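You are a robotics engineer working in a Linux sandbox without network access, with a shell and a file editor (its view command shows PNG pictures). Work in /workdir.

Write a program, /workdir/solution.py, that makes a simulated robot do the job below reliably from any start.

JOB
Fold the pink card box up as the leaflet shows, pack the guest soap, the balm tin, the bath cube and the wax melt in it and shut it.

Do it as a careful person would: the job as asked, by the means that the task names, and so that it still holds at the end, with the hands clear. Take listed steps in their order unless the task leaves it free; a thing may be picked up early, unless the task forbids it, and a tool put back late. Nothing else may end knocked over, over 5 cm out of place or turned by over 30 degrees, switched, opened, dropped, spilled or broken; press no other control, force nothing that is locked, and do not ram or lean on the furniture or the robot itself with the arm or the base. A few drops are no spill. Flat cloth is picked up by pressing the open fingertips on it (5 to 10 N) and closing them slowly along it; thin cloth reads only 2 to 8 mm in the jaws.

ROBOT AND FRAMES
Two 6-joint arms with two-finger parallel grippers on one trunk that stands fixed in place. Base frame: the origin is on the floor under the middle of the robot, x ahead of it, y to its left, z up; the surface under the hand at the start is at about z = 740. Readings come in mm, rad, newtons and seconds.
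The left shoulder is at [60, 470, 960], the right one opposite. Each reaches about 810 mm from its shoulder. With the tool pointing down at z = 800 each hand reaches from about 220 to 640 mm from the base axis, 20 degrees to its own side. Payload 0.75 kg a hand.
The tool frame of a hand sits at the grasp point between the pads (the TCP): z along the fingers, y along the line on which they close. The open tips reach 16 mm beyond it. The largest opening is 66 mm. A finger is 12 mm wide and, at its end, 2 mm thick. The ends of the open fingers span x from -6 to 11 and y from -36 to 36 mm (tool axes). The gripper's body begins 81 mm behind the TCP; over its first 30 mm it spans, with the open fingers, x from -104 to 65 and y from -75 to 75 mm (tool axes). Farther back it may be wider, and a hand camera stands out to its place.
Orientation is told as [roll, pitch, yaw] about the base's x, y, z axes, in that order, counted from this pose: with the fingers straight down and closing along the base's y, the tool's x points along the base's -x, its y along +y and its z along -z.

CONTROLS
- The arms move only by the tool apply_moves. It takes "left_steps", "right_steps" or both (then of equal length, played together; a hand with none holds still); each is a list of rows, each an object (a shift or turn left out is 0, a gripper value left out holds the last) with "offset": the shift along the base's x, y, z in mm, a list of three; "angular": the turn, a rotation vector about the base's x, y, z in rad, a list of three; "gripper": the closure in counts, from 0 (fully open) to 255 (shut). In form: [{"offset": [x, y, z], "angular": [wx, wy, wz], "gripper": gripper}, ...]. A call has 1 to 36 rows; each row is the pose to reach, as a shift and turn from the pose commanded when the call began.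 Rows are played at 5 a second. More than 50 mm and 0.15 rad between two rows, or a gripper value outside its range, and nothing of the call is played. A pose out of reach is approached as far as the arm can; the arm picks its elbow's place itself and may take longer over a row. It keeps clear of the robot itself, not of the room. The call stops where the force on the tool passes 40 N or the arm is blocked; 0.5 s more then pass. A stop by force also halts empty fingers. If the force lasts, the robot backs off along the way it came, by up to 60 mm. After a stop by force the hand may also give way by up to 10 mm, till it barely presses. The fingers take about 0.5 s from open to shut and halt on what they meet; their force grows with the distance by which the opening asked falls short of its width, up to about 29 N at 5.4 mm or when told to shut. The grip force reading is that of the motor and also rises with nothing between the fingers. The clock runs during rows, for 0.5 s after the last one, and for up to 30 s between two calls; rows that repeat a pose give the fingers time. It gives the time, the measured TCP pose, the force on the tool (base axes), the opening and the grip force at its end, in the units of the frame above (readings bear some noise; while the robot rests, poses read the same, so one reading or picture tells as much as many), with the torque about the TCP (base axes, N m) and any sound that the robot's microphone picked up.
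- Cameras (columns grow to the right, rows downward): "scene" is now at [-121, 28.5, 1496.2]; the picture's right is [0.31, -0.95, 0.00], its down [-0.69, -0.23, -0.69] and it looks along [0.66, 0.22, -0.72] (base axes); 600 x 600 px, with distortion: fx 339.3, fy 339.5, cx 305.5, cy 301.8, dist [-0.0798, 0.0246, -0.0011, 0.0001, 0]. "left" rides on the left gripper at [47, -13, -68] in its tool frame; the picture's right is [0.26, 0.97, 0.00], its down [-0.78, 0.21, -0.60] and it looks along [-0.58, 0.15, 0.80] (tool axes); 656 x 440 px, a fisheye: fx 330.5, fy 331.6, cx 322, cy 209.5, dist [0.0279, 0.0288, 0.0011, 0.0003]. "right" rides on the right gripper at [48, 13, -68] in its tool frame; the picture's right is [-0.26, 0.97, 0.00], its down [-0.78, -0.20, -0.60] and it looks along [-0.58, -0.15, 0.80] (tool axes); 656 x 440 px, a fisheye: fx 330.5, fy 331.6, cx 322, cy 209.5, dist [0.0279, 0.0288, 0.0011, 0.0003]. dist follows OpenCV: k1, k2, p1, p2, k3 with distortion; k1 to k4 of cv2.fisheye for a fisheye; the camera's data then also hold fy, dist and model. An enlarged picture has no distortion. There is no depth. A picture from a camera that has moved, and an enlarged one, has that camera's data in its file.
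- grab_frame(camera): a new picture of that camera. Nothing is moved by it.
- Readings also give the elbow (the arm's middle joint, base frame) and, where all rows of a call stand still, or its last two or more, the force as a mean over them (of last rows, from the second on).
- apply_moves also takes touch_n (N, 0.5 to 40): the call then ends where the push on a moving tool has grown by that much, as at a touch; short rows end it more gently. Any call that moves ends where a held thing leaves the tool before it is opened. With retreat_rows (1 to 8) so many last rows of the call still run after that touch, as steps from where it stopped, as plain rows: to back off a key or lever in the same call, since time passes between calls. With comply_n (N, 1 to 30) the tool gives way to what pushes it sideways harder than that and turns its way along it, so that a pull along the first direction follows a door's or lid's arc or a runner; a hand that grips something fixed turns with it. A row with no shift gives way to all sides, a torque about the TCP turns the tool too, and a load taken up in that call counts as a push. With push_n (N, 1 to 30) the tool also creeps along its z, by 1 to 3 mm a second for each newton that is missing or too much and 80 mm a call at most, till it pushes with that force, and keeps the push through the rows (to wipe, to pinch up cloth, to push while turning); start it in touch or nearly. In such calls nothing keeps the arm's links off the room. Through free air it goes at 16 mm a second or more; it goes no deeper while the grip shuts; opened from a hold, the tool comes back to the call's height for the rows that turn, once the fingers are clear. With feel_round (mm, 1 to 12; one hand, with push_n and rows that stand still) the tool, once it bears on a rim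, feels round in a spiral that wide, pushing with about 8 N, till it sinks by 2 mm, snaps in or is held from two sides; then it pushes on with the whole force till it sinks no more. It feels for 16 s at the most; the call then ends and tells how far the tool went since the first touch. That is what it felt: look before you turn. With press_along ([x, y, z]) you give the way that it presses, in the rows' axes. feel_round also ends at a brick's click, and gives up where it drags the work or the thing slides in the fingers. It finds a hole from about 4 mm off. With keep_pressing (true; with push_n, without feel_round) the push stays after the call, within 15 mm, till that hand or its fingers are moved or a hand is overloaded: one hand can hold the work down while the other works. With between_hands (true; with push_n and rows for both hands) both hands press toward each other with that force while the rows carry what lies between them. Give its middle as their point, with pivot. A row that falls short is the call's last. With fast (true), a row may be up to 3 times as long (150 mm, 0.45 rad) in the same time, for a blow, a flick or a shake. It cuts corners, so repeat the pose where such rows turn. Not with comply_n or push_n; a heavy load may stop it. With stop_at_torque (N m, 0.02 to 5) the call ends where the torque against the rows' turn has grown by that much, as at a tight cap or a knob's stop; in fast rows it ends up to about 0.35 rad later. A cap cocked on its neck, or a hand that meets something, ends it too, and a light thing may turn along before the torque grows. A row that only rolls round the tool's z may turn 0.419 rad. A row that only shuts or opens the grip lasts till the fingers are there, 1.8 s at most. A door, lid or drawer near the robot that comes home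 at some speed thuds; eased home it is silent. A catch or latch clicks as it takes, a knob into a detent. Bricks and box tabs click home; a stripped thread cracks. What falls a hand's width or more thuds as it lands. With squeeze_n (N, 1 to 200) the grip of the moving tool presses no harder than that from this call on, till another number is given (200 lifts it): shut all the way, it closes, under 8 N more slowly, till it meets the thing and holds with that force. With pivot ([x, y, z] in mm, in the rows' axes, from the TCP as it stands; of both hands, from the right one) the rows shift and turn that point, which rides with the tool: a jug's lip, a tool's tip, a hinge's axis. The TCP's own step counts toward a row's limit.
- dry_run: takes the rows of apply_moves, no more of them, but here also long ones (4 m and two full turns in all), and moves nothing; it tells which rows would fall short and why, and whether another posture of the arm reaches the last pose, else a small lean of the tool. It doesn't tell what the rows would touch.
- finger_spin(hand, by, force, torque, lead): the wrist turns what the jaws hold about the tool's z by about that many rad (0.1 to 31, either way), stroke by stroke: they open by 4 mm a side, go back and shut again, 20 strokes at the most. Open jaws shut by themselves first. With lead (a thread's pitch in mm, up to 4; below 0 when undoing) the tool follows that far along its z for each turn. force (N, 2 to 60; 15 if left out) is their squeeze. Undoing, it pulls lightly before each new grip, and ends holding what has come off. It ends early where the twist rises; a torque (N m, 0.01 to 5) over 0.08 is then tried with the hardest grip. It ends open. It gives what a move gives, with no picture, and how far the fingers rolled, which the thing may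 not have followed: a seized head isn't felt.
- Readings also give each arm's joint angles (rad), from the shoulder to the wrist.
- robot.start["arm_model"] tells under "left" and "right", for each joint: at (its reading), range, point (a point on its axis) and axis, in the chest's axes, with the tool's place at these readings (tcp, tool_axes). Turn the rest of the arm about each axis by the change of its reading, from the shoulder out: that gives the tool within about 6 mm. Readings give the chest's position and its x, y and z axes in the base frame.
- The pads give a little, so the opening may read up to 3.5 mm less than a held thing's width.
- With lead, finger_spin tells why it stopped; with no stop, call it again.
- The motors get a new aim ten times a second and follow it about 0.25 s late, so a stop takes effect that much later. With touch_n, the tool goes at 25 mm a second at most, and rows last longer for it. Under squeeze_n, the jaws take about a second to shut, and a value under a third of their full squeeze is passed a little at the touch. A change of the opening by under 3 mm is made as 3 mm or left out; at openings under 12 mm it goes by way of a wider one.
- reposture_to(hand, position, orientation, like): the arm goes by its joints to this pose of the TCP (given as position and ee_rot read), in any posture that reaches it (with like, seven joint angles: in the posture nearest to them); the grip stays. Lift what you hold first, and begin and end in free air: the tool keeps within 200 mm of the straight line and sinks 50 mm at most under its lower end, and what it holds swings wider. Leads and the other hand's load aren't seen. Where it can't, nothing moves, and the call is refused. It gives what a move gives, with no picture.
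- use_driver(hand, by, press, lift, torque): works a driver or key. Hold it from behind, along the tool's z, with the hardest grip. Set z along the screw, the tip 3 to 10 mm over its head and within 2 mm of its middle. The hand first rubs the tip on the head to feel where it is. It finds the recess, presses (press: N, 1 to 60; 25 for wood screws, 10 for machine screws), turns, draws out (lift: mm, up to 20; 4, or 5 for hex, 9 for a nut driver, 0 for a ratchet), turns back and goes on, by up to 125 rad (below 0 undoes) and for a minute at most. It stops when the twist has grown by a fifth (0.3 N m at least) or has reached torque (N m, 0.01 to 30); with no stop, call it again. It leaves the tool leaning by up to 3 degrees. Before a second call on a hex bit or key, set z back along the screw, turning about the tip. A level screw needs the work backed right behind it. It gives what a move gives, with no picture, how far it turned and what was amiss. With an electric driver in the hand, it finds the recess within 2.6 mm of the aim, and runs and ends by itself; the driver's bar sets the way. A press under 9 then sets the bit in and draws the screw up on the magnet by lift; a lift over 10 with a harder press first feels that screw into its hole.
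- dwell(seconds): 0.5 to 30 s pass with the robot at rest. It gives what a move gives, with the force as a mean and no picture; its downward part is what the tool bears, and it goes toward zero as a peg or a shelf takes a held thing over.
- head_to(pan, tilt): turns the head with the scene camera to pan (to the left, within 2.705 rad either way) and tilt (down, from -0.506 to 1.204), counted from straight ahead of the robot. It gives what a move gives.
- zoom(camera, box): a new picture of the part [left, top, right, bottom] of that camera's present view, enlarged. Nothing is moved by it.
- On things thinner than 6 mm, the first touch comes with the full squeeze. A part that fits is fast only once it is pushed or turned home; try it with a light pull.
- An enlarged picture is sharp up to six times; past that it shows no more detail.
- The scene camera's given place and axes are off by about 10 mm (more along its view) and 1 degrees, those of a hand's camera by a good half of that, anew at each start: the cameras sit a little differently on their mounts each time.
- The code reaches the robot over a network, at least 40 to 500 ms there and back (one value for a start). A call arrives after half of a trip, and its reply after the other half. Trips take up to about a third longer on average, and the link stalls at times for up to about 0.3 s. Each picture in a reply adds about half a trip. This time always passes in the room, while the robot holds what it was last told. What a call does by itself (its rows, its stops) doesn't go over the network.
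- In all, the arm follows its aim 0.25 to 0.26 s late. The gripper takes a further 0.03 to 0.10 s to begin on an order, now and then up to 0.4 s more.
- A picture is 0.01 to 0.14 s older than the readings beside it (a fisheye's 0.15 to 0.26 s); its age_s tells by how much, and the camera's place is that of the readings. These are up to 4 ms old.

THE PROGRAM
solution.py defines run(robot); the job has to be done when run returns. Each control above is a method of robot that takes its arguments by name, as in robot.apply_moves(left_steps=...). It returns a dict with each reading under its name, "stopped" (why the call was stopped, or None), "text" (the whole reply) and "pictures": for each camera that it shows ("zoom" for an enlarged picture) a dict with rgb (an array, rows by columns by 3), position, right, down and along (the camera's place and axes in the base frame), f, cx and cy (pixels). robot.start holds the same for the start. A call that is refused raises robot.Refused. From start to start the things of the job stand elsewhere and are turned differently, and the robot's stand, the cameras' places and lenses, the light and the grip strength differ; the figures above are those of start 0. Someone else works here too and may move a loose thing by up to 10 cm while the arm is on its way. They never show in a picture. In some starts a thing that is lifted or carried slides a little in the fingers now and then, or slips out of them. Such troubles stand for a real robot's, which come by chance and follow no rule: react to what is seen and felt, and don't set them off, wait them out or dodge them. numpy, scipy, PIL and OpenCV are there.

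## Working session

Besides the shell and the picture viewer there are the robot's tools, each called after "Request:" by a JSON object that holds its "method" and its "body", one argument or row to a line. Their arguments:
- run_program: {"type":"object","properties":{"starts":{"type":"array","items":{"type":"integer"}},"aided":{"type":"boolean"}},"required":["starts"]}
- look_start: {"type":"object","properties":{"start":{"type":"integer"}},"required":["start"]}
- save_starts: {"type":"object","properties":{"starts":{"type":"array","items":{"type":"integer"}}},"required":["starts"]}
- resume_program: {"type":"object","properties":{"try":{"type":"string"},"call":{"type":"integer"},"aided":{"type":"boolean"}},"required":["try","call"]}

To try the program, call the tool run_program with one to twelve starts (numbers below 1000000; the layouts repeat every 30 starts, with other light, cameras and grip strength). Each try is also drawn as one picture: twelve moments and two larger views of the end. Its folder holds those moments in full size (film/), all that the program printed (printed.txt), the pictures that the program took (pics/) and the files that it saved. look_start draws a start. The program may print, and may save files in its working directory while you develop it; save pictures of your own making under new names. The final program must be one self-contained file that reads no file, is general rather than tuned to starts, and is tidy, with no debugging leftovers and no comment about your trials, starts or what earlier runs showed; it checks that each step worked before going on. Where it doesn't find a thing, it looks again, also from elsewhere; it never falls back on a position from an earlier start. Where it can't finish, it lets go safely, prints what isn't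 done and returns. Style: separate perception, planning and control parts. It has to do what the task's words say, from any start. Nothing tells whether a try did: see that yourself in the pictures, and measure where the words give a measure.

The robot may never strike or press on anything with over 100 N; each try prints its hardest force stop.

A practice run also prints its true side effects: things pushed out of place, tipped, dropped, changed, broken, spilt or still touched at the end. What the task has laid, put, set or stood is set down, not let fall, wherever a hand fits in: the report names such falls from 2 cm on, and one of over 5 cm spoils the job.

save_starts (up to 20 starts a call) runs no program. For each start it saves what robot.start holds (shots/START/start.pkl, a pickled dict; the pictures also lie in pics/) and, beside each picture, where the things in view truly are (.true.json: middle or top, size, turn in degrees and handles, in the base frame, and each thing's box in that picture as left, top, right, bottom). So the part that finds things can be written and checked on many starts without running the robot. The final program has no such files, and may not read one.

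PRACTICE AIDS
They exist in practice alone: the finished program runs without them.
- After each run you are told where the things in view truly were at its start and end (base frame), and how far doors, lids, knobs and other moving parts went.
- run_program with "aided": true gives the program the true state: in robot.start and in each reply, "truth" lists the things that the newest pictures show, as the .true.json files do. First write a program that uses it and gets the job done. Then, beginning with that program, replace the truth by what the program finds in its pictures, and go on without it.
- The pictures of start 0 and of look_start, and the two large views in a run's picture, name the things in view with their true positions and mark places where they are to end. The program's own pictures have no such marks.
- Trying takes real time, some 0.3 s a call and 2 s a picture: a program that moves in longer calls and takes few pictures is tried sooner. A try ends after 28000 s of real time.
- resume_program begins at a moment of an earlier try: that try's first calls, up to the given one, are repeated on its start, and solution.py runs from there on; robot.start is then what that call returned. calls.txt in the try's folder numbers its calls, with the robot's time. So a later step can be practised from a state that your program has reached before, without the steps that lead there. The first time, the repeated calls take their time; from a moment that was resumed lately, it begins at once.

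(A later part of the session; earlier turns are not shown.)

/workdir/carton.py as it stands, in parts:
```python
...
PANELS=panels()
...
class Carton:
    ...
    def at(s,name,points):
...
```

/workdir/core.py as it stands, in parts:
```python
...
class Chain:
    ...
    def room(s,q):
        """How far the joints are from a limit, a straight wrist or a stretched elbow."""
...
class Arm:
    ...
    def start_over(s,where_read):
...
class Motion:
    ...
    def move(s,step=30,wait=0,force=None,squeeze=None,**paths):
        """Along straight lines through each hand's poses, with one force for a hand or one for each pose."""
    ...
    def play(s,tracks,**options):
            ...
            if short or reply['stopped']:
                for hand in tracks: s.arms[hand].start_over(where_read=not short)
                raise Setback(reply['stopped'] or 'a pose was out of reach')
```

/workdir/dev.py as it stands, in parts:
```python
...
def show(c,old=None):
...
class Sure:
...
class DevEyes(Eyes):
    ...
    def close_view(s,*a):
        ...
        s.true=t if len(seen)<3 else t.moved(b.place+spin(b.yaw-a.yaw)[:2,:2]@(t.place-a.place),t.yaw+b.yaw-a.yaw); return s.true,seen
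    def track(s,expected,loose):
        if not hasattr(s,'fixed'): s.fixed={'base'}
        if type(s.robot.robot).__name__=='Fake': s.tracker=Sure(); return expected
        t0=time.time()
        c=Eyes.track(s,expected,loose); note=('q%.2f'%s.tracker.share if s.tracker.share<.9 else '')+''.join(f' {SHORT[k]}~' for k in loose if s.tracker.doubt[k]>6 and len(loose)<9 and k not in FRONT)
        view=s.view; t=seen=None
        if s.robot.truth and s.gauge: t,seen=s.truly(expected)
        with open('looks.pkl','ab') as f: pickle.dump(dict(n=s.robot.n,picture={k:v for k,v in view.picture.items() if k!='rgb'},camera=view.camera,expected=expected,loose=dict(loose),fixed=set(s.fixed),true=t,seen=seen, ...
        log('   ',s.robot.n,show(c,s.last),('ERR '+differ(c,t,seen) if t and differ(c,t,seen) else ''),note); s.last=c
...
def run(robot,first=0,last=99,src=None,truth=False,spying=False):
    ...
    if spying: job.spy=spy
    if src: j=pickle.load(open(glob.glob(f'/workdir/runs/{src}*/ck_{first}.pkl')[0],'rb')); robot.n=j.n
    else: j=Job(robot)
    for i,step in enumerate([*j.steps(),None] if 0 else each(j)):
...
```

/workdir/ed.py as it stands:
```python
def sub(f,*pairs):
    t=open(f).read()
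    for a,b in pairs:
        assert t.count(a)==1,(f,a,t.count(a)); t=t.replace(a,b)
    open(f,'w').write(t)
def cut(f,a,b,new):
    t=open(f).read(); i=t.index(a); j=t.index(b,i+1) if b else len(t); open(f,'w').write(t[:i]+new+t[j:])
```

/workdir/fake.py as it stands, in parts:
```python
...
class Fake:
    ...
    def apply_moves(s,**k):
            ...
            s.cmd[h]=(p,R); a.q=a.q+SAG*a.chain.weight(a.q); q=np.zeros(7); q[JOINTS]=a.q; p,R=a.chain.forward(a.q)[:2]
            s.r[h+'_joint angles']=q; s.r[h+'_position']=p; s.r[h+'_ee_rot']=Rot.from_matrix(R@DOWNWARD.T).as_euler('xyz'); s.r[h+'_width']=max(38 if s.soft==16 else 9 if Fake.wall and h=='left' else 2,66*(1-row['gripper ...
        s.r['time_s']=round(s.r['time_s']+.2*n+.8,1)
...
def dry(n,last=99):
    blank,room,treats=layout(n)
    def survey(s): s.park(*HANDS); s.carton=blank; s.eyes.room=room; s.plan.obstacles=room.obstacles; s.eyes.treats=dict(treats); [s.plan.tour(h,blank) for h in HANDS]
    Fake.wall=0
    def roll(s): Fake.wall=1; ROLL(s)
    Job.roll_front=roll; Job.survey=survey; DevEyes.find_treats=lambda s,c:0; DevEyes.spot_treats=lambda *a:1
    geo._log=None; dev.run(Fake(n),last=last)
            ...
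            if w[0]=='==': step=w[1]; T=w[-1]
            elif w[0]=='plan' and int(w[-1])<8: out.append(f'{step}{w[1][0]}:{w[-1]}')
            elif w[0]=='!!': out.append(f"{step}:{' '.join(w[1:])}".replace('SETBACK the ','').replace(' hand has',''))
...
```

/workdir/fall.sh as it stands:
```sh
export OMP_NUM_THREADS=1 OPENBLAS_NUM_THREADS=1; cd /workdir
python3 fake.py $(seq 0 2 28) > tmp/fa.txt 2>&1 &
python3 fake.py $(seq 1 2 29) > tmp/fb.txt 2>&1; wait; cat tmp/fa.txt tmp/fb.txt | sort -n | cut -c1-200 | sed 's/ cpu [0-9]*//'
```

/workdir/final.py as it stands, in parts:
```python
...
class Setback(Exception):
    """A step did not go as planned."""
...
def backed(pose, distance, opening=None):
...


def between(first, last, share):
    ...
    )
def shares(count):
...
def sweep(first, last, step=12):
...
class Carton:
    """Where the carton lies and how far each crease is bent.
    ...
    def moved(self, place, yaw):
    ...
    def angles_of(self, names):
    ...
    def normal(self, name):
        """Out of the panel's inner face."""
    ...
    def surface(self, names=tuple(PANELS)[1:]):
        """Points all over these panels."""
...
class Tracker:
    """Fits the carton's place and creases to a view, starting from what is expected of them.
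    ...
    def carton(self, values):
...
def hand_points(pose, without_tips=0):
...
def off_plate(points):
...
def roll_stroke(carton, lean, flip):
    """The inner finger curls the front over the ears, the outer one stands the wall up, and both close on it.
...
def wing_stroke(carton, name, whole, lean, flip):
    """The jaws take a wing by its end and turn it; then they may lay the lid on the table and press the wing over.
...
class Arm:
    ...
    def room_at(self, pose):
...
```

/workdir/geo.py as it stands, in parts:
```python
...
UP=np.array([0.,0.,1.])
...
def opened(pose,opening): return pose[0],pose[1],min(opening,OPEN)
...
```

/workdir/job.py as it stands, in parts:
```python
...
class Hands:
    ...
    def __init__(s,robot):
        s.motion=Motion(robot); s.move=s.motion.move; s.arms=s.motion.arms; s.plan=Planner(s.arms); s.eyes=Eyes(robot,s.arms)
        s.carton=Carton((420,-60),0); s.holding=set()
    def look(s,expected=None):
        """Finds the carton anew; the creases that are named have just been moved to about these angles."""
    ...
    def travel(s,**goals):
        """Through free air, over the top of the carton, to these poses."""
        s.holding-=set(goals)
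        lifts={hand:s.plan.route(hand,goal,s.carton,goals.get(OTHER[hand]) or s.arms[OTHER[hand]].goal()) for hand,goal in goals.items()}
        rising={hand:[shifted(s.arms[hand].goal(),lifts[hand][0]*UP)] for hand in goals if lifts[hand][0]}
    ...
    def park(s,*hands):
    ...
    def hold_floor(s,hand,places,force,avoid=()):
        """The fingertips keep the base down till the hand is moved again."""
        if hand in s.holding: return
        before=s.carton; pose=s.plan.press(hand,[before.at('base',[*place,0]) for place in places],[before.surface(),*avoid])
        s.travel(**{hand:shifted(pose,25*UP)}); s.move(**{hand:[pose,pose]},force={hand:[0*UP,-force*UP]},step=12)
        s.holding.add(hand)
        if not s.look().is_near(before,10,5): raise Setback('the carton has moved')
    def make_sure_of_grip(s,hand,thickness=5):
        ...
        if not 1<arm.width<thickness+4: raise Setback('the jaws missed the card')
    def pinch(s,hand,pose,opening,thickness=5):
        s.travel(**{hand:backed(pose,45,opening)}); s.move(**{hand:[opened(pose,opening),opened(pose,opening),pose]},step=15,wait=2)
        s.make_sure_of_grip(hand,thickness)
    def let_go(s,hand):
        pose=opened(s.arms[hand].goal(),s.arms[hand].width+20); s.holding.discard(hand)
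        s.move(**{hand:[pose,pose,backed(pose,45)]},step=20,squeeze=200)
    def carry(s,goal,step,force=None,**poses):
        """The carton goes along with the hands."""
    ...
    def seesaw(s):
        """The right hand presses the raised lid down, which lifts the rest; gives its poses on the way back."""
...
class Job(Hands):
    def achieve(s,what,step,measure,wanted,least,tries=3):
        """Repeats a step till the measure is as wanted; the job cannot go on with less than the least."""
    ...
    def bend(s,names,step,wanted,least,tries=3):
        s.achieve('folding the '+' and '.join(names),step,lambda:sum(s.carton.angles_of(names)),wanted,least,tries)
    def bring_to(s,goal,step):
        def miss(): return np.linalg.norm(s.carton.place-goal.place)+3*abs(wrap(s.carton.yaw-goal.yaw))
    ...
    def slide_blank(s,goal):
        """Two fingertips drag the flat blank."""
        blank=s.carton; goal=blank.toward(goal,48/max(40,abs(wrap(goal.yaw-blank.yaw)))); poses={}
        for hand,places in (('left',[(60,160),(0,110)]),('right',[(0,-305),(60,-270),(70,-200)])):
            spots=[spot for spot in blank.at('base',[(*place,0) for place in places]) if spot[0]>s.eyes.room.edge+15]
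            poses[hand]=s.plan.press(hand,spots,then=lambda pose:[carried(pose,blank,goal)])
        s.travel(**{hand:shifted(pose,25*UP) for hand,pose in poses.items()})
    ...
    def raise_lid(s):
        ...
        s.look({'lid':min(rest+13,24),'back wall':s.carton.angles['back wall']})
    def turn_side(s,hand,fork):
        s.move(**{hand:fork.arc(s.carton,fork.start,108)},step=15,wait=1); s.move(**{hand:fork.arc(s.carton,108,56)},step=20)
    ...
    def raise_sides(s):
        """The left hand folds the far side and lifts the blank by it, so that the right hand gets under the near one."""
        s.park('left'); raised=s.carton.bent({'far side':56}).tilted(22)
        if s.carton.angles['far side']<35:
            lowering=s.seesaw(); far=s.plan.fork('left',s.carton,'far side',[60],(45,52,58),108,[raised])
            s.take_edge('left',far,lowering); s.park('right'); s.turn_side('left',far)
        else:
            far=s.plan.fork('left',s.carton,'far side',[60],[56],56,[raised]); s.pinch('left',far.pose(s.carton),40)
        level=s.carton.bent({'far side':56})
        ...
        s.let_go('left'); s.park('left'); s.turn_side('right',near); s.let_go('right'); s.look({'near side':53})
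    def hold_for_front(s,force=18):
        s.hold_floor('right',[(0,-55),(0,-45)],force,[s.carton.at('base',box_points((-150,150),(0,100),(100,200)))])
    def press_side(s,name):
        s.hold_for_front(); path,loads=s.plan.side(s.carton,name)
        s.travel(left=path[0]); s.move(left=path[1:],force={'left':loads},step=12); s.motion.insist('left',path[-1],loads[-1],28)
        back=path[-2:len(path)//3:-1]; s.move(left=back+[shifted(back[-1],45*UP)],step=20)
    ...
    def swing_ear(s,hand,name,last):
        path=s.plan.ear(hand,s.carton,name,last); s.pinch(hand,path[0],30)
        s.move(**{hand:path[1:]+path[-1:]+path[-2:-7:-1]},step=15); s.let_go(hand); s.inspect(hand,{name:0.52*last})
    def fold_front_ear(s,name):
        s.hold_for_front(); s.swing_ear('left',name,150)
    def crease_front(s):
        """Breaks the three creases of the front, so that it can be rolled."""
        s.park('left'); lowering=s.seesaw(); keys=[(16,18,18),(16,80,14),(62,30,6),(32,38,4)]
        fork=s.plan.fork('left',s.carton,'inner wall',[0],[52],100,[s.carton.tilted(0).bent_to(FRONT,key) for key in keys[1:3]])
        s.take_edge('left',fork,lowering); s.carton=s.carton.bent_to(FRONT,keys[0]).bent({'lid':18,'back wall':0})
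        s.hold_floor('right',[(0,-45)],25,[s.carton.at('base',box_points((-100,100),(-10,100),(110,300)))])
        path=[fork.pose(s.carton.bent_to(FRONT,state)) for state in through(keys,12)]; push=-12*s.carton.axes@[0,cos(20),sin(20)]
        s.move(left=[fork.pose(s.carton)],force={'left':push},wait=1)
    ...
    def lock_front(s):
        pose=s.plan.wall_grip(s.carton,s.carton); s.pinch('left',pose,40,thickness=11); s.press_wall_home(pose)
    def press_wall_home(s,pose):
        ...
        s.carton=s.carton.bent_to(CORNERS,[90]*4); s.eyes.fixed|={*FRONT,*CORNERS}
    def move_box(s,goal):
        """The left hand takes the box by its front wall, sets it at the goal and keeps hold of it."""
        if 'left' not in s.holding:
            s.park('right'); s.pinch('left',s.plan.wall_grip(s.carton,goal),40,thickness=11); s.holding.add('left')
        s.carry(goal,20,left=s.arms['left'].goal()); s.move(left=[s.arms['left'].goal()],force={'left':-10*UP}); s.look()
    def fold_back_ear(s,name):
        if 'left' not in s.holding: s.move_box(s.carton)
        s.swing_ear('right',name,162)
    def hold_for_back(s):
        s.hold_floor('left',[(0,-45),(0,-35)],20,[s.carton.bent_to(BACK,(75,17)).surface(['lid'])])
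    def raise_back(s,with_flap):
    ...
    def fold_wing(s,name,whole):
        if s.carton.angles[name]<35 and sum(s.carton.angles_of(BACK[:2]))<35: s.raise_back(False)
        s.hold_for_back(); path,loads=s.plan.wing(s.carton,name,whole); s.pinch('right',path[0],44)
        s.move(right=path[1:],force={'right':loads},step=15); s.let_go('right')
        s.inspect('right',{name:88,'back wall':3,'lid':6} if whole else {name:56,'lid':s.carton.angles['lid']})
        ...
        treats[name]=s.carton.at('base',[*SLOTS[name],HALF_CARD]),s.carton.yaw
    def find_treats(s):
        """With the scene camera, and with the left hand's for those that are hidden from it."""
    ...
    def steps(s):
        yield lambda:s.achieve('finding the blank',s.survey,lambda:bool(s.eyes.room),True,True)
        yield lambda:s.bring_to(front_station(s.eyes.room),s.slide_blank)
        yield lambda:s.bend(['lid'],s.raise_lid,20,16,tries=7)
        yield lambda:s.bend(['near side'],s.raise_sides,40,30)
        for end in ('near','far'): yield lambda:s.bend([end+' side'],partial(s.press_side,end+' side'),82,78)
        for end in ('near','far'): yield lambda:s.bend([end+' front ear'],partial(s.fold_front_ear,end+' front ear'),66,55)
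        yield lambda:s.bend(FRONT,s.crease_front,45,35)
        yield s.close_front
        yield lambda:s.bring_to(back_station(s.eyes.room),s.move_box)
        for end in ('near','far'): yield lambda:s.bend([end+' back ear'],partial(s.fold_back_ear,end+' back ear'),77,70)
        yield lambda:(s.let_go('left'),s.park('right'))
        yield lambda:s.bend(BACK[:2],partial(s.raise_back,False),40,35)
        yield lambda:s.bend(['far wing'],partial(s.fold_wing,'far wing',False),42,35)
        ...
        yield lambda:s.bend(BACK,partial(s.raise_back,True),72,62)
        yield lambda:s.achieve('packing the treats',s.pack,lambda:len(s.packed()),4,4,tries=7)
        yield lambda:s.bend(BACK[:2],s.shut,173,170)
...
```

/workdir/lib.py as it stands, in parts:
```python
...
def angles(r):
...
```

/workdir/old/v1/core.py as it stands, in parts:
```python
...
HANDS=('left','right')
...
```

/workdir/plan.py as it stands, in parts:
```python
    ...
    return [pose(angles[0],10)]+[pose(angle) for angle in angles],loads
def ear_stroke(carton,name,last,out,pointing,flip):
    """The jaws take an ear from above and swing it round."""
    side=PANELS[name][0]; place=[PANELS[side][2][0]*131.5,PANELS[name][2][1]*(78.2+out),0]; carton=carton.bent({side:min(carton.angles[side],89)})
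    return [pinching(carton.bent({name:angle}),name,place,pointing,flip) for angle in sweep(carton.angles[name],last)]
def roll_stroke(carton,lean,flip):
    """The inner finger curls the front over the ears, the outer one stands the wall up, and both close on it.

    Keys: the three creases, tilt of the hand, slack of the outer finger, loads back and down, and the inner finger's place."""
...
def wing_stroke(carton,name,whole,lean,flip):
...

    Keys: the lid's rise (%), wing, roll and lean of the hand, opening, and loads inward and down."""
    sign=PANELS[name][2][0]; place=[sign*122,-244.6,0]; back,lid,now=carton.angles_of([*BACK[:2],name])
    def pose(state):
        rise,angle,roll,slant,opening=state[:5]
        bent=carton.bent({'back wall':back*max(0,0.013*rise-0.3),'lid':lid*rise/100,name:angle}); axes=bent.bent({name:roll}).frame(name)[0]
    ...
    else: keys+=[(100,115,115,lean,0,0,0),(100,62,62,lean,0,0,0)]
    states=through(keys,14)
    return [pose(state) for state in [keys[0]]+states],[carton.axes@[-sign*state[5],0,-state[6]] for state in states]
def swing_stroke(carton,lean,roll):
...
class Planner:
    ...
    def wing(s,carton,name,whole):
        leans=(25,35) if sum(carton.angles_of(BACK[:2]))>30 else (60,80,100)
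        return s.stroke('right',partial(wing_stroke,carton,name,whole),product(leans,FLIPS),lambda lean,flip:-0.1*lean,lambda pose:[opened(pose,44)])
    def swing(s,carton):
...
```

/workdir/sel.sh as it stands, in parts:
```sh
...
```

```bash
cd /workdir
python3 - <<'E'
from ed import *
cut('plan.py',"def ear_stroke","def roll_stroke",'''def ear_stroke(carton,name,last,out,pointing,flip):
    """The jaws take an ear from above and swing it round; a front ear is lifted over the slot by leaning its side out."""
    side=PANELS[name][0]; place=[PANELS[side][2][0]*131.5,PANELS[name][2][1]*(78.2+out),0]
    first,upright=carton.angles[name],min(carton.angles[side],89); leant=min(upright-4,80) if 'front' in name else upright
    keys=[(first,upright),(max(first,55),leant),(110,leant),(last,upright),(last,upright),(last-50,upright)]
    return [pinching(carton.bent_to((name,side),state),name,place,pointing,flip) for state in keys[:1]+through(keys,13)]
''')
sub('plan.py',("leans=(25,35) if","leans=(18,25,35) if"))
sub('core.py',("""                for hand in tracks: s.arms[hand].start_over(where_read=not short)
""","""                for hand in tracks if short else HANDS: s.arms[hand].start_over(where_read=not short)
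"""))
cut('vision.py',"    def track(s,expected,loose):","    def find_treats",'''    def track(s,expected,loose):
        """Looks for the carton where it is expected, then round that place, and then all over the table."""
        for reach,turns in ((0,0),(130,40),(330,180)):
            start=find_carton(s.close_view(expected.surface(),1.3*reach),expected,reach,sweep(-turns,turns,4))[0] if reach else expected
            s.tracker=Tracker(s.close_view(start.surface(),45),start,loose,s.fixed); carton=s.tracker.fit(start)
            if s.tracker.share>(0.6 if reach else 0.86): return carton
        raise Setback('the carton cannot be made out')
''')
sub('job.py',("s.holding=set()","s.holding={}"),("        s.holding-=set(goals)\n","        for hand in goals: s.holding.pop(hand,None)\n"),
("        if hand in s.holding: return\n","        if s.holding.get(hand)==places: return\n"),("        s.holding.add(hand)\n","        s.holding[hand]=places\n"),("s.holding.discard(hand)","s.holding.pop(hand,None)"),
("s.move(**{hand:path[1:]+path[-1:]+path[-2:-7:-1]},step=15)","s.move(**{hand:path[1:]},step=15)"),
("        yield lambda:(s.let_go('left'),s.park('right'))\n","        yield lambda:s.park('right')\n"),
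("    def achieve(s,what","    station=None\n    def achieve(s,what"),
("s.achieve('folding the '+' and '.join(names),step,lambda","s.achieve('folding the '+' and '.join(names),partial(s.at_station,step),lambda"),
("s.achieve('packing the treats',s.pack,","s.achieve('packing the treats',partial(s.at_station,s.pack),"),
("s.bend(['near side'],s.raise_sides,40,30)","s.bend(['near side'],s.raise_sides,40,30,tries=4)"),("s.bend(FRONT,s.crease_front,45,35)","s.bend(FRONT,s.crease_front,45,35,tries=4)"),
("        s.park('left'); raised=","        raised="),("s.park('left'); lowering=s.seesaw()","lowering=s.seesaw()"),
("lowering=s.seesaw(); far=","lowering=s.lift_front(); far="),("lowering=s.seesaw(); keys","lowering=s.lift_front(); keys"),
("    def turn_side(s,hand,fork):","""    def lift_front(s):
        if s.carton.angles['lid']<16: s.raise_lid()
        s.park('left')
        return s.seesaw()
    def turn_side(s,hand,fork):"""))
cut('job.py',"    def bring_to(s","    def survey",'''    def off_station(s):
        goal=s.station[0]
        return np.linalg.norm(s.carton.place-goal.place)+3*abs(wrap(s.carton.yaw-goal.yaw))
    def bring_to(s,goal,mover):
        s.station=goal,mover
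        s.achieve('moving the carton into reach',lambda:mover(s,goal),lambda:-s.off_station(),-15,-35,tries=6)
    def at_station(s,step):
        """A carton that has been pushed away is brought back first."""
        if s.off_station()>55: s.bring_to(*s.station)
        step()
''')
cut('job.py',"    def move_box(s,goal):","    def hold_for_back",'''    def move_box(s,goal):
        """The left hand carries the box by its front wall."""
        s.park('right'); s.pinch('left',s.plan.wall_grip(s.carton,goal),40,thickness=11)
        s.carry(goal,20,left=s.arms['left'].goal()); s.let_go('left'); s.look()
    def fold_back_ear(s,name):
        """The other hand keeps the back wall flat, for the ear has to pass over it."""
        hand,side=('left',-1) if name.startswith('near') else ('right',1)
        swept=s.carton.at('base',box_points((-30,200),(-190,20),(130,220))*[side,1,1])
        s.hold_floor(OTHER[hand],[(-70*side,-118),(-50*side,-118)],18,[swept]); s.swing_ear(hand,name,162)
''')
sub('job.py',("s.bring_to(front_station(s.eyes.room),s.slide_blank)","s.bring_to(front_station(s.eyes.room),Job.slide_blank)"),("s.bring_to(back_station(s.eyes.room),s.move_box)","s.bring_to(back_station(s.eyes.room),Job.move_box)"),
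('''        """Two fingertips drag the flat blank."""
''','''        """Two fingertips drag the blank, as far apart as it still lies flat."""
'''),
("""        for hand,places in (('left',[(60,160),(0,110)]),('right',[(0,-305),(60,-270),(70,-200)])):
""","""        ahead=[(60,160),(0,110)] if sum(blank.angles_of(FRONT))<15 else [(0,45),(0,20)]
        behind=[(0,-305),(60,-270),(70,-200)] if blank.angles['lid']<6 else [(30,-118),(0,-118)]
        for hand,places in zip(HANDS,(ahead,behind)):
"""),
("s.plan.press(hand,spots,then=","s.plan.press(hand,spots,[blank.surface()],then="))
sub('fake.py',("    Fake.wall=0\n","    Fake.wall=0\n    if os.environ.get('S2'): x,y,th=eval(os.environ['S2']); job.back_station=lambda room:Carton((x,min(y,room.tray_right-150)),th)\n"))
sub('dev.py',("s.tracker=Sure(); return expected","s.tracker=Sure(); return expected.bent({k:expected.angles[k]-4 for k in BACK[:2] if k in loose and 24<expected.angles[k]<28})"))
E
cat tmp/st.py | head -20; export OMP_NUM_THREADS=1; for s in "410,0,-22" "425,0,-22" "410,0,-14" "425,0,-14"; do echo $s; S2=$s python3 fake.py 12 > tmp/fa.txt & S2=$s python3 fake.py 20; wait; cat tmp/fa.txt; done
```

```text
# margins of the station-1 operations over stations
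import sys,pickle; sys.path.insert(0,'/workdir')
import geo; geo.log=lambda *a:0
from plan import *
from core import *
import plan
plan.log=lambda *a:0
start=pickle.load(open('/workdir/shots/0/start.pkl','rb'))
arms={h:Arm(h,start) for h in HANDS}
def why(hand,poses,tree):
    arm=arms[hand]; best=(30,'')
    for i,p in enumerate(poses):
        q=arm.joints_for(p); ch=arm.chain
        c={'wr':150*(q[4]-.15),'el':150*(q[2]-ch.crook-.15),**{f'j{k}':150*min(ch.limits[k,1]-q[k],q[k]-ch.limits[k,0]) for k in range(6)}}
        pts=hand_points(p,20); c.update(pl=off_plate(pts).min()+5,tb=2.5*(pts[-len(BODY):,2].min()-TABLE-3),ob=1.5*(tree.query(pts)[0].min()-4))
        k=min(c,key=c.get)
        if c[k]<best[0]: best=(c[k],f'{k}@{i}/{len(poses)}')
    return best
class P(Planner):
    def best(s,hand,options,poses_for,cost,avoid=()):
410,0,-22
20 T 258.6 cpu 6 9l:3 | 11:jaws missed the card | 11:UNFINISHED folding the near back ear
12 T 254.0 cpu 6 6l:5 | 9l:1 | 11:jaws missed the card | 11:UNFINISHED folding the near back ear
425,0,-22
20 T 258.6 cpu 7 9l:3 | 11:jaws missed the card | 11:UNFINISHED folding the near back ear
12 T 254.0 cpu 6 6l:5 | 9l:1 | 11:jaws missed the card | 11:UNFINISHED folding the near back ear
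410,0,-14
20 T 257.8 cpu 6 9l:3 | 11:jaws missed the card | 11:UNFINISHED folding the near back ear
12 T 254.0 cpu 7 6l:5 | 9l:1 | 11:jaws missed the card | 11:UNFINISHED folding the near back ear
425,0,-14
20 T 257.8 cpu 7 9l:3 | 11:jaws missed the card | 11:UNFINISHED folding the near back ear
12 T 254.0 cpu 7 6l:5 | 9l:1 | 11:jaws missed the card | 11:UNFINISHED folding the near back ear
```

```bash
cd /workdir; python3 - <<'E'
from ed import *
sub('fake.py',("else 9 if Fake.wall","else 8.5 if Fake.wall"))
sub('job.py',("Job.slide_blank)","s.slide_blank)"),("Job.move_box)","s.move_box)"),("lambda:mover(s,goal)","partial(mover,goal)"))
sub('fake.py',("int(w[-1])<8","int(w[-1])<int(os.environ.get('M',8))"))
E
export OMP_NUM_THREADS=1 M=20; for s in "410,0,-22" "425,0,-22" "410,0,-14" "425,0,-14"; do echo $s; S2=$s python3 fake.py 12 > tmp/fa.txt & S2=$s python3 fake.py 20; wait; cat tmp/fa.txt; done
```

```text
410,0,-22
20 T 360.8 cpu 6 6l:16 | 9l:3 | 11r:15 | 12l:11 | 16:right no room | 16:UNFINISHED folding the near wing
12 T 357.0 cpu 7 4l:17 | 6l:5 | 9l:1 | 11r:15 | 12l:11 | 16:right no room | 16:UNFINISHED folding the near wing
425,0,-22
20 T 367.4 cpu 7 6l:16 | 9l:3 | 11r:15 | 12l:11 | 16:right no room | 16:UNFINISHED folding the near wing
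12 T 362.2 cpu 6 4l:17 | 6l:5 | 9l:1 | 11r:15 | 12l:11 | 16:right no room | 16:UNFINISHED folding the near wing
410,0,-14
20 T 356.0 cpu 7 6l:16 | 9l:3 | 11r:13 | 12l:7 | 16:right no room | 16:UNFINISHED folding the near wing
12 T 352.0 cpu 7 4l:17 | 6l:5 | 9l:1 | 11r:13 | 12l:7 | 16:right no room | 16:UNFINISHED folding the near wing
425,0,-14
20 T 354.6 cpu 8 6l:16 | 9l:3 | 11r:13 | 12l:7 | 16:right no room | 16:UNFINISHED folding the near wing
12 T 352.4 cpu 8 4l:17 | 6l:5 | 9l:1 | 11r:13 | 11l:17 | 12l:7 | 16:right no room | 16:UNFINISHED folding the near wing
```

```bash
cd /workdir; cat > tmp/m2.py <<'E'
import sys; sys.path.insert(0,'/workdir')
from dev import *
import geo; geo._log=open('/dev/null','w')
j=pickle.load(open(f'/workdir/tmp/f12/ck_16.pkl','rb')); arm=j.arms['right']; tree=cKDTree(hand_points(j.arms['left'].goal()))
print(j.carton.angles_of(BACK))
for st in ((410,0,-22),(425,0,-14),(425,0,-5)):
 for B,L in ((21,19),(24,22),(28,26)):
  c=j.carton.moved(st,st[2]).bent_to(BACK,(B,L,2)); print(st,B,L,end=': ')
  for lean,flip in product((18,25,35,50,70),(-1,)):
    path,_=wing_stroke(c,'near wing',True,lean,flip); path=[opened(path[0],44)]+path[::2]
    room=[150*arm.room_at(p) for p in path]; pts=[hand_points(p,20) for p in path]
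    pl=[2*off_plate(p).min() for p in pts]; ot=[1.5*(tree.query(p)[0].min()-4) for p in pts]; tb=[2.5*(p[-len(BODY):,2].min()-743) for p in pts]
    print(f'[{lean}]',*['%s %.0f@%d'%(n,min(v),np.argmin(v)) for n,v in (('room',room),('plate',pl),('other',ot),('table',tb)) if min(v)<25],end=' ')
  print()
E
python3 tmp/m2.py
```

```text
(23, 21, 0.0)
(410, 0, -22) 21 19: [18] room 4@4 plate -36@0 [25] plate -45@0 [35] plate -60@0 [50] plate -87@0 [70] plate -158@0 
(410, 0, -22) 24 22: [18] plate -10@0 [25] plate -16@0 [35] plate -23@0 [50] plate -64@0 [70] plate -144@0 
(410, 0, -22) 28 26: [18] plate 24@0 [25] plate 18@0 [35] plate 8@0 [50] plate -36@0 [70] plate -126@0 other 13@5 
(425, 0, -14) 21 19: [18] room -14@3 plate -9@0 [25] room 5@3 plate -27@0 [35] plate -47@0 [50] plate -87@0 [70] plate -148@0 
(425, 0, -14) 24 22: [18] room -4@2 plate 9@0 [25] room 23@2 plate -1@0 [35] plate -18@0 [50] plate -64@0 [70] plate -133@0 
(425, 0, -14) 28 26: [18] room 6@0 [25] [35] [50] plate -36@0 [70] plate -119@0 other 1@5 
(425, 0, -5) 21 19: [18] room 19@3 [25] room 1@2 plate 6@0 [35] room 23@3 plate -31@0 [50] plate -87@0 [70] plate -139@0 
(425, 0, -5) 24 22: [18] room -3@2 [25] room -12@2 [35] plate -2@0 [50] plate -64@0 [70] plate -127@0 
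(425, 0, -5) 28 26: [18] room -10@0 [25] room 4@0 [35] [50] plate -36@0 [70] plate -113@0 other -3@5 
```

```bash
cd /workdir; export OMP_NUM_THREADS=1 M=20; for s in "440,0,-22" "455,0,-22" "440,0,-16" "455,0,-16" "440,0,-30" "455,-30,-22" "455,30,-22" "470,0,-22"; do echo $s; S2=$s python3 fake.py 12 > tmp/fa.txt & S2=$s python3 fake.py 20; wait; cat tmp/fa.txt; done | sed 's/T.*9l:[0-9]*//'
```

```text
440,0,-22
20  | 11r:15 | 12l:14 | 16:right no room | 16:UNFINISHED folding the near wing
12  | 11r:15 | 12l:14 | 16:right no room | 16:UNFINISHED folding the near wing
455,0,-22
20  | 11r:15 | 12l:14 | 16:right no room | 16:UNFINISHED folding the near wing
12  | 11r:15 | 12l:14 | 14l:19 | 16:right no room | 16l:19 | 16:UNFINISHED folding the near wing
440,0,-16
20  | 11r:15 | 12l:9 | 16r:0 | 18:right hand cannot reach | 18:UNFINISHED folding the back wall and lid and flap
12  | 19:left no room | 19:UNFINISHED packing the treats
455,0,-16
20  | 11r:15 | 11l:16 | 12l:9 | 12r:9 | 16r:16 | 18:right hand cannot reach | 18:UNFINISHED folding the back wall and lid and flap
12  | 11r:15 | 11l:6 | 12l:9 | 12r:15 | 14l:16 | 16r:16 | 18:right hand cannot reach | 18l:16 | 18:UNFINISHED folding the back wall and lid and flap
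440,0,-30
20  | 11r:13 | 12l:17 | 16:right no room | 16:UNFINISHED folding the near wing
12  | 11r:13 | 12l:17 | 16:right no room | 16:UNFINISHED folding the near wing
455,-30,-22
20  | 11r:15 | 11:left no room | 11:UNFINISHED folding the near back ear
12  | 11r:15 | 11:left no room | 11:UNFINISHED folding the near back ear
455,30,-22
20  | 11r:15 | 12l:14 | 12r:-1 | 12:right hand cannot reach | 12:UNFINISHED folding the far back ear
12  | 11r:15 | 12l:14 | 14l:19 | 16:right no room | 16l:19 | 16:UNFINISHED folding the near wing
470,0,-22
20  | 11r:15 | 12l:14 | 12r:11 | 14l:15 | 14:right hand cannot reach | 14:UNFINISHED folding the back wall and lid
12  | 11r:15 | 11l:16 | 12l:14 | 12r:16 | 14l:14 | 16r:9 | 18r:19 | 18:right hand cannot reach | 18l:14 | 18:UNFINISHED folding the back wall and lid and flap
```

```bash
cd /workdir; python3 - <<'E'
from ed import *
sub('plan.py',("""back,lid,now=carton.angles_of([*BACK[:2],name])
""","""back,lid,now=carton.angles_of([*BACK[:2],name])
    lift=max(0,54-back-lid) if back+lid>30 else 0; lid+=lift
"""),
("""    states=through(keys,14)
    return [pose(state) for state in [keys[0]]+states],""","""    states=through(keys,14); lifted=carton.bent({'lid':lid})
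    ready=shifted(pose(keys[0]),carton.at(name,place)-lifted.at(name,place)+min(13,2*lift)*lifted.normal(name),44)
    return [ready]+[pose(state) for state in [keys[0]]+states],"""),
("lambda lean,flip:-0.1*lean,lambda pose:[opened(pose,44)])","lambda lean,flip:-0.1*lean,lambda pose:[backed(pose,45)])"))
sub('job.py',("""    def pinch(s,hand,pose,opening,thickness=5):
        s.travel(**{hand:backed(pose,45,opening)}); s.move(**{hand:[opened(pose,opening),opened(pose,opening),pose]},step=15,wait=2)
""","""    def pinch(s,hand,ready,shut=None,thickness=5):
        \"\"\"The jaws come to the ready pose along their fingers, and shut there or on the way to another pose.\"\"\"
        closing=[between(ready,shut,t) for t in shares(5)] if shut else [opened(ready,0)]
        s.travel(**{hand:backed(ready,45)}); s.move(**{hand:[ready,ready,*closing]},step=15,wait=2)
"""),
("s.pinch('left',far.pose(s.carton),40)","s.pinch('left',far.pose(s.carton,40))"),("s.pinch(hand,path[0],30)","s.pinch(hand,opened(path[0],30))"),
("s.pinch('left',pose,40,thickness=11)","s.pinch('left',opened(pose,40),thickness=11)"),("s.pinch('left',s.plan.wall_grip(s.carton,goal),40,thickness=11)","s.pinch('left',opened(s.plan.wall_grip(s.carton,goal),40),thickness=11)"),
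("""path,loads=s.plan.wing(s.carton,name,whole); s.pinch('right',path[0],44)
        s.move(right=path[1:],""","""(ready,shut,*path),loads=s.plan.wing(s.carton,name,whole); s.pinch('right',ready,shut)
        s.move(right=path,"""))
E
M=12 bash fall.sh | sed 's/T [0-9.]* //'
```

```text
0 9l:-1 | 12l:11 | 16r:8 | 19l:11
1 9l:2 | 12l:11 | 16r:8 | 19l:7
2 9l:4 | 12l:11 | 16r:8 | 19l:4 | 19l:11
3 9l:2 | 12l:11 | 16r:8 | 19l:11
4 9l:2 | 12l:11 | 16r:8 | 19l:11
5 9l:-2 | 12l:11 | 16r:8 | 19l:11
6 9l:-0 | 12l:11 | 16r:8 | 19l:11
7 9l:2 | 12l:11 | 16r:8 | 19l:11
8 1:left no room | 1:UNFINISHED moving the carton into reach
9 9l:-1 | 12l:11 | 16r:8 | 19l:11
10 9l:-1 | 12l:11 | 16r:8 | 19l:11
11 9l:2 | 12l:11 | 16r:8 | 19l:11
12 6l:5 | 9l:1 | 12l:11 | 16r:8 | 19l:4
13 9l:-2 | 12l:11 | 16r:8 | 19l:11
14 9l:-1 | 12l:11 | 16r:8 | 19l:11
15 9l:1 | 12l:11 | 16r:8 | 19l:5
16 9l:2 | 12l:11 | 16r:8 | 19l:11
17 9l:2 | 12l:11 | 16r:8 | 19l:11
18 9l:4 | 12l:11 | 16r:8 | 19l:11
19 9l:-1 | 12l:11 | 16r:8 | 19l:11
20 9l:3 | 12l:11 | 16r:8 | 19l:11
21 9l:-1 | 12l:11 | 16r:8 | 19l:11
22 9l:-1 | 12l:11 | 16r:8 | 19l:11
23 9l:2 | 12l:11 | 16r:8 | 19l:11
24 9l:-1 | 12l:11 | 16r:8 | 19l:11
25 9l:2 | 12l:11 | 16r:8 | 19l:11
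26 9l:-1 | 12l:11 | 16r:8 | 19l:11
27 9l:-1 | 12l:11 | 16r:8 | 19l:11
28 9l:-2 | 12l:11 | 16r:8 | 19l:11
29 9l:0 | 12l:11 | 16r:8 | 19l:11
```

```bash
cd /workdir; cat > tmp/m3.py <<'E'
import sys; sys.path.insert(0,'/workdir')
from dev import *
import geo; geo._log=open('/dev/null','w')
for n in (5,2):
 j=pickle.load(open(f'/workdir/tmp/f{n}/ck_10.pkl','rb')); j9=pickle.load(open(f'/workdir/tmp/f{n}/ck_9.pkl','rb')); arm=j.arms['left']; tree=cKDTree(hand_points(j.arms['right'].goal())); ob=cKDTree(j.plan.obstacles)
 for st in ((26,32,10),(22,32,10),(26,26,14),(22,37,15),(30,38,12)):
  c=j9.carton.bent_to(FRONT,st); print(show(c)[:18],st,end=': ')
  for lean,flip in product((-20,-10,0,10,20),(1,-1)):
    path,_=roll_stroke(c,lean,flip); path=[shifted(path[0],70*UP)]+path[::2]
    room=[150*arm.room_at(p) for p in path]; pts=[hand_points(p,20) for p in path]
    pl=[2*off_plate(p).min() for p in pts]; ot=[1.5*(tree.query(p)[0].min()-4) for p in pts]; tb=[2.5*(p[-len(BODY):,2].min()-743) for p in pts]; o2=[1.5*(ob.query(p)[0].min()-4) for p in pts]
    T=(('room',room),('plate',pl),('other',ot),('table',tb),('obst',o2))
    if min(min(v) for n,v in T)>-12: print(f'[{lean},{flip}]',*['%s %.0f@%d'%(n,min(v),np.argmin(v)) for n,v in T if min(v)<20],end=' ')
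  print()
E
python3 tmp/m3.py
```

```text
(402,-41,34.5) F=2 (26, 32, 10): [-20,1] other 2@7 [-20,-1] room 14@3 other 0@7 [-10,1] room 14@3 other -2@7 [-10,-1] room 13@3 other 2@7 [0,1] room -12@0 other 3@7 [0,-1] room -11@0 plate 13@1 other -1@7 [10,1] room 16@3 plate 19@1 other -1@7 [20,1] room 14@3 plate 3@1 other -0@7 
(402,-41,34.5) F=2 (22, 32, 10): [-20,1] other 2@7 [-20,-1] room 14@3 other 0@7 [-10,1] room 14@3 other -2@7 [-10,-1] room 13@3 other 2@7 [0,1] room -11@3 other 3@7 [0,-1] room -11@3 plate 1@1 other -1@7 [10,1] room 16@3 plate 14@1 other -1@7 [20,1] room 14@3 plate -2@1 other -0@7 
(402,-41,34.5) F=2 (26, 26, 14): [-20,1] other 2@7 [-20,-1] room 14@3 other 0@7 [-10,1] room 14@3 other -2@7 [-10,-1] room 13@3 other 2@7 [0,1] room -11@3 other 3@7 [0,-1] room -11@3 plate 10@1 other -1@7 [10,1] room 16@3 plate 17@1 other -1@7 [20,1] room 14@3 plate 1@1 other -0@7 
(402,-41,34.5) F=2 (22, 37, 15): [-20,1] other 2@7 [-20,-1] room 14@3 other 0@7 [-10,1] room 14@3 other -2@7 [-10,-1] room 13@3 other 2@7 [0,-1] room -12@0 plate 12@1 other -1@7 [10,1] room 16@3 other -1@7 [20,1] room 14@3 plate 7@1 other -0@7 
(402,-41,34.5) F=3 (30, 38, 12): [-20,1] other 2@7 [-20,-1] room 2@0 other 0@7 [-10,1] room 14@3 other -2@7 [-10,-1] room 7@0 other 2@7 [10,1] room 4@0 other -1@7 [10,-1] room 17@3 plate -4@1 other 1@7 [20,1] room 2@0 plate 16@1 other -0@7 
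(404,-39,37.0) F=2 (26, 32, 10): [-20,1] other 4@7 [-20,-1] room 14@3 other 0@7 [-10,1] room 8@3 other -2@7 [-10,-1] room 7@3 other -1@7 [0,1] room -9@3 other 0@7 [0,-1] room -8@3 plate 13@1 other -0@7 [10,1] plate 9@1 other -0@7 
(404,-39,37.0) F=2 (22, 32, 10): [-20,1] other 4@7 [-20,-1] room 14@3 other 0@7 [-10,1] room 8@3 other -2@7 [-10,-1] room 7@3 plate 18@1 other -1@7 [0,1] room -9@3 other 0@7 [0,-1] room -8@3 plate 1@1 other -0@7 [10,1] plate 3@1 other -0@7 
(404,-39,37.0) F=2 (26, 26, 14): [-20,1] other 4@7 [-20,-1] room 14@3 other 0@7 [-10,1] room 8@3 other -2@7 [-10,-1] room 7@3 other -1@7 [0,1] room -9@3 other 0@7 [0,-1] room -8@3 plate 10@1 other -0@7 [10,1] plate 6@1 other -0@7 
(404,-39,37.0) F=2 (22, 37, 15): [-20,1] other 4@7 [-20,-1] room 14@3 other 0@7 [-10,1] room 8@3 other -2@7 [-10,-1] room 7@3 other -1@7 [0,1] room -9@3 other 0@7 [0,-1] room -8@3 plate 12@1 other -0@7 [10,1] plate 12@1 other -0@7 [20,1] room 12@2 plate -9@1 other -3@7 
(404,-39,37.0) F=3 (30, 38, 12): [-20,1] other 4@7 [-20,-1] room 4@0 other 0@7 [-10,1] room 6@0 other -2@7 [-10,-1] room 5@0 other -1@7 [0,1] room -12@0 other 0@7 [0,-1] room -11@0 other -0@7 [10,1] room 3@0 other -0@7 [10,-1] plate -4@1 other -1@7 [20,1] room 1@0 plate 1@1 other -3@7 
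```

```bash
cd /workdir; python3 - <<'E'
from ed import *
sub('job.py',("""    def hold_for_front(s,force=18):
        s.hold_floor('right',[(0,-55),(0,-45)],force,""","""    def hold_for_sides(s):
        s.hold_floor('right',[(0,-55),(0,-45)],18,"""),
("s.hold_for_front(); path,loads=s.plan.side","s.hold_for_sides(); path,loads=s.plan.side"),("s.hold_for_front(); s.swing_ear","s.hold_for_sides(); s.swing_ear"),
("""        s.hold_floor('right',[(0,-45)],25,[s.carton.at('base',box_points((-100,100),(-10,100),(110,300)))])
""","        s.hold_for_front()\n"),
("    def crease_front(s):","""    def hold_for_front(s):
        s.hold_floor('right',[(0,-45)],25,[s.carton.at('base',box_points((-100,100),(-10,100),(110,300)))])
    def crease_front(s):"""))
E
M=11 bash fall.sh | sed 's/T [0-9.]* //' | tr '\n' ';'; bash sel.sh 6 99 "'067_start31'" False False
```

```text
0 16r:8;1 9l:9 | 16r:8 | 19l:7;2 16r:8 | 19l:4;3 9l:9 | 16r:8;4 9l:9 | 16r:8;5 16r:8;6 16r:8;7 9l:9 | 16r:8;8 1:left no room | 1:UNFINISHED moving the carton into reach;9 16r:8;10 16r:8;11 9l:9 | 16r:8;12 6l:5 | 9l:9 | 16r:8 | 19l:4;13 16r:8;14 9l:9 | 16r:8;15 9l:9 | 16r:8 | 19l:5;16 9l:9 | 16r:8;17 9l:9 | 16r:8;18 16r:8;19 16r:8;20 9l:9 | 16r:8;21 16r:8;22 16r:8;23 9l:9 | 16r:8;24 16r:8;25 9l:9 | 16r:8;26 16r:8;27 16r:8;28 16r:8;29 9l:10 | 16r:8;
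```

```bash
cd /workdir; python3 - <<'E'
from ed import *
sub('dev.py',("""    if src: j=pickle.load(open(glob.glob(f'/workdir/runs/{src}*/ck_{first}.pkl')[0],'rb')); robot.n=j.n
""","""    if isinstance(src,dict): n=int(os.getcwd().split('start')[-1]); run_,first=src[n]; src=f'{run_}_start{n}'
    if src:
        j=pickle.load(open(glob.glob(f'/workdir/runs/{src}*/ck_{first}.pkl')[0],'rb')); robot.n=j.n
        if isinstance(j.holding,set): j.holding={h:[(0,-55),(0,-45)] for h in j.holding}; j.station=(front_station(j.eyes.room),j.slide_blank)
"""))
E
bash sel.sh 0 99 "{57:('067',10),31:('067',6)}" False False
```

```text
(no output)
```

Request:
{"method": "resume_program", "body": {
  "try": "067_start57",
  "call": 154,
  "aided": true
}}

```text
start 57: the program ran to its end; ended at 518 s after 66 calls; force stops 0; side effects: none; picture: runs/068_start57/film.png
truly, at the start (base frame, mm): pink card box middle [432.0, -16.0, 741.0], turned -171.0 degrees; guest soap middle [401.0, 275.0, 757.0], turned -85.0 degrees; pink card box inside top [433.0, -18.0, 743.0], turned -171.0 degrees; balm tin middle [469.0, 254.0, 755.0], turned -89.0 degrees; bath cube middle [535.0, 286.0, 758.0], turned -96.0 degrees; wax melt middle [603.0, 268.0, 755.0], turned -83.0 degrees; pink card box right side middle [312.0, -36.0, 741.0], turned to -0.0 degrees (shut 90.0, open 0.0); pink card box right front ear middle [295.0, 71.0, 741.0], turned to -0.0 degrees (shut 90.0, open 0.0); pink card box right back ear middle [329.0, -141.0, 741.0], turned to 0.0 degrees (shut 90.0, open 0.0); pink card box front wall middle [416.0, 89.0, 741.0], turned to -0.0 degrees (shut 90.0, open 0.0); pink card box back wall middle [449.0, -122.0, 741.0], turned to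 -0.0 degrees (shut 90.0, open 0.0); pink card box wall top middle [411.0, 118.0, 741.0], turned to -0.0 degrees (shut 90.0, open 0.0); pink card box inner wall middle [407.0, 146.0, 741.0], turned to -0.0 degrees (shut 90.0, open 0.0); treat tray middle [501.0, 261.0, 745.0], turned -89.0 degrees; pink card box left side middle [553.0, 3.0, 741.0], turned to 0.0 degrees (shut 90.0, open 0.0); pink card box right lid wing middle [355.0, -244.0, 741.0], turned to 0.0 degrees (shut 90.0, open 0.0)
truly, at the end (base frame, mm): pink card box middle [408.0, -7.0, 741.0], turned 154.0 degrees; guest soap middle [401.0, 275.0, 757.0], turned -85.0 degrees; pink card box inside top [407.0, -8.0, 743.0], turned 154.0 degrees; balm tin middle [469.0, 254.0, 755.0], turned -89.0 degrees; bath cube middle [535.0, 286.0, 758.0], turned -96.0 degrees; wax melt middle [603.0, 268.0, 755.0], turned -83.0 degrees; pink card box lid flap middle [278.0, -272.0, 806.0], turned to 1.0 degrees (shut 90.0, open 0.0); pink card box left lid wing middle [417.0, -242.0, 772.0], turned to 0.0 degrees (shut 90.0, open 0.0); pink card box lid middle [318.0, -190.0, 771.0], turned to 18.7 degrees (shut 90.0, open 0.0); treat tray middle [501.0, 261.0, 745.0], turned -89.0 degrees; pink card box right lid wing middle [216.0, -143.0, 772.0], turned to 0.1 degrees (shut 90.0, open 0.0); pink card box left back ear middle [446.0, -144.0, 767.0], turned to 2.9 degrees (shut 90.0, open 0.0); pink card box right front ear middle [382.0, 93.0, 767.0], turned to 89.6 degrees (shut 90.0, open 0.0); purple t-shirt middle [675.0, 494.0, 780.0], its own corners (two of the hem, then the upper outer ends) [[671.0, 414.0, 746.0], [652.0, 489.0, 745.0], [773.0, 510.0, 745.0], [602.0, 433.0, 747.0]], the middle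 of its top edge [727.0, 584.0, 745.0], 17% lying open; pink card box back wall middle [361.0, -103.0, 742.0], turned to 2.2 degrees (shut 90.0, open 0.0); blue jeans middle [681.0, -565.0, 780.0], its own corners (two of the hem, then the upper outer ends) [[550.0, -588.0, 785.0], [656.0, -664.0, 769.0], [760.0, -664.0, 746.0], [707.0, -566.0, 750.0]], the middle of its top edge [765.0, -579.0, 745.0], 22% lying open
truly, parts that move: pink card box right side turns from 90 (shut) to 0 (open) degrees: -0 at the start, -0 to 160.4 on the way, 89.6 at the end; pink card box right front ear turns from 90 (shut) to 0 (open) degrees: -0 at the start, -75.1 to 133.5 on the way, 89.6 at the end; pink card box right back ear turns from 90 (shut) to 0 (open) degrees: 0 at the start, -75.1 to 155.8 on the way, 82.6 at the end; pink card box front wall turns from 90 (shut) to 0 (open) degrees: -0 at the start, -0 to 90.5 on the way, 89.5 at the end; pink card box back wall turns from 90 (shut) to 0 (open) degrees: -0 at the start, -0 to 22.2 on the way, 2.2 at the end; pink card box wall top turns from 90 (shut) to 0 (open) degrees: -0 at the start, -0.1 to 97 on the way, 80.5 at the end; pink card box inner wall turns from 90 (shut) to 0 (open) degrees: -0 at the start, -0 to 110.6 on the way, 98.5 at the end; pink card box left side turns from 90 (shut) to 0 (open) degrees: 0 at the start, 0 to 159.2 on the way, 91.5 at the end
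```

```bash
cd /workdir; grep -v "^==" runs/068_start57/log.txt | cut -c1-150 | tr '\n' ';' | sed 's/  */ /g'; python3 lk.py 068 4 380
```

```text
 plan left (0, -1) margin 30; grip left 8.4 lag 1.6; 161 (411,-2,-21.7) T=80 I=100 ; plan right (0, 30, 30, 270) margin 7; 164 (413,-3,-22.3) B=-0 ERR d(2.3,-0.9,-0.6) ; plan left (45, 10, 0, 1) margin 30; grip left 2.0 lag 0.9; 170 (413,-2,-22.3) nbe=80 ; plan left (0, 38, 60, 180) margin 11; 174 (414,-2,-22.2) ERR d(1.7,-0.6,-0.1) ; plan right (45, 0, 0, 1) margin 28; grip right 2.0 lag 0.9; text: stopped in row 16 (right hand): the held thing left the tool; the commanded pose is now the measured one; !! SETBACK stopped in row 16 (right hand): the held thing left the tool; the commanded pose is now the measured one; 185 (404,9,-16.2) B=3 fbe=-11 nbe=82 ; plan left (0, 38, 60, 180) margin 8; 189 (405,9,-16.4) B=-0 fbe=-9 ; plan right (45, 10, 0, 1) margin 30; grip right 2.0 lag 4.0; text: stopped in row 14 (right hand): the arm was blocked; the commanded pose is now the measured one; !! SETBACK stopped in row 14 (right hand): the arm was blocked; the commanded pose is now the measured one; 198 (394,28,-8.6) B=3 fbe=-5 ; plan left (0, -1) margin 30; grip left 8.4 lag 1.5; 203 (410,-3,-22.0) ; plan left (0, 38, 60, 180) margin 11; 208 (413,-4,-22.3) ERR d(2.8,-1.0,-0.0) tilt-4 q0.88; plan right (45, 0, 0, 1) margin 30; grip right 0.0 lag 1.7; !! SETBACK the jaws missed the card; 216 (407,-4,-26.1) B=3 fbe=5 nw~;!! UNFINISHED folding the far back ear;
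```

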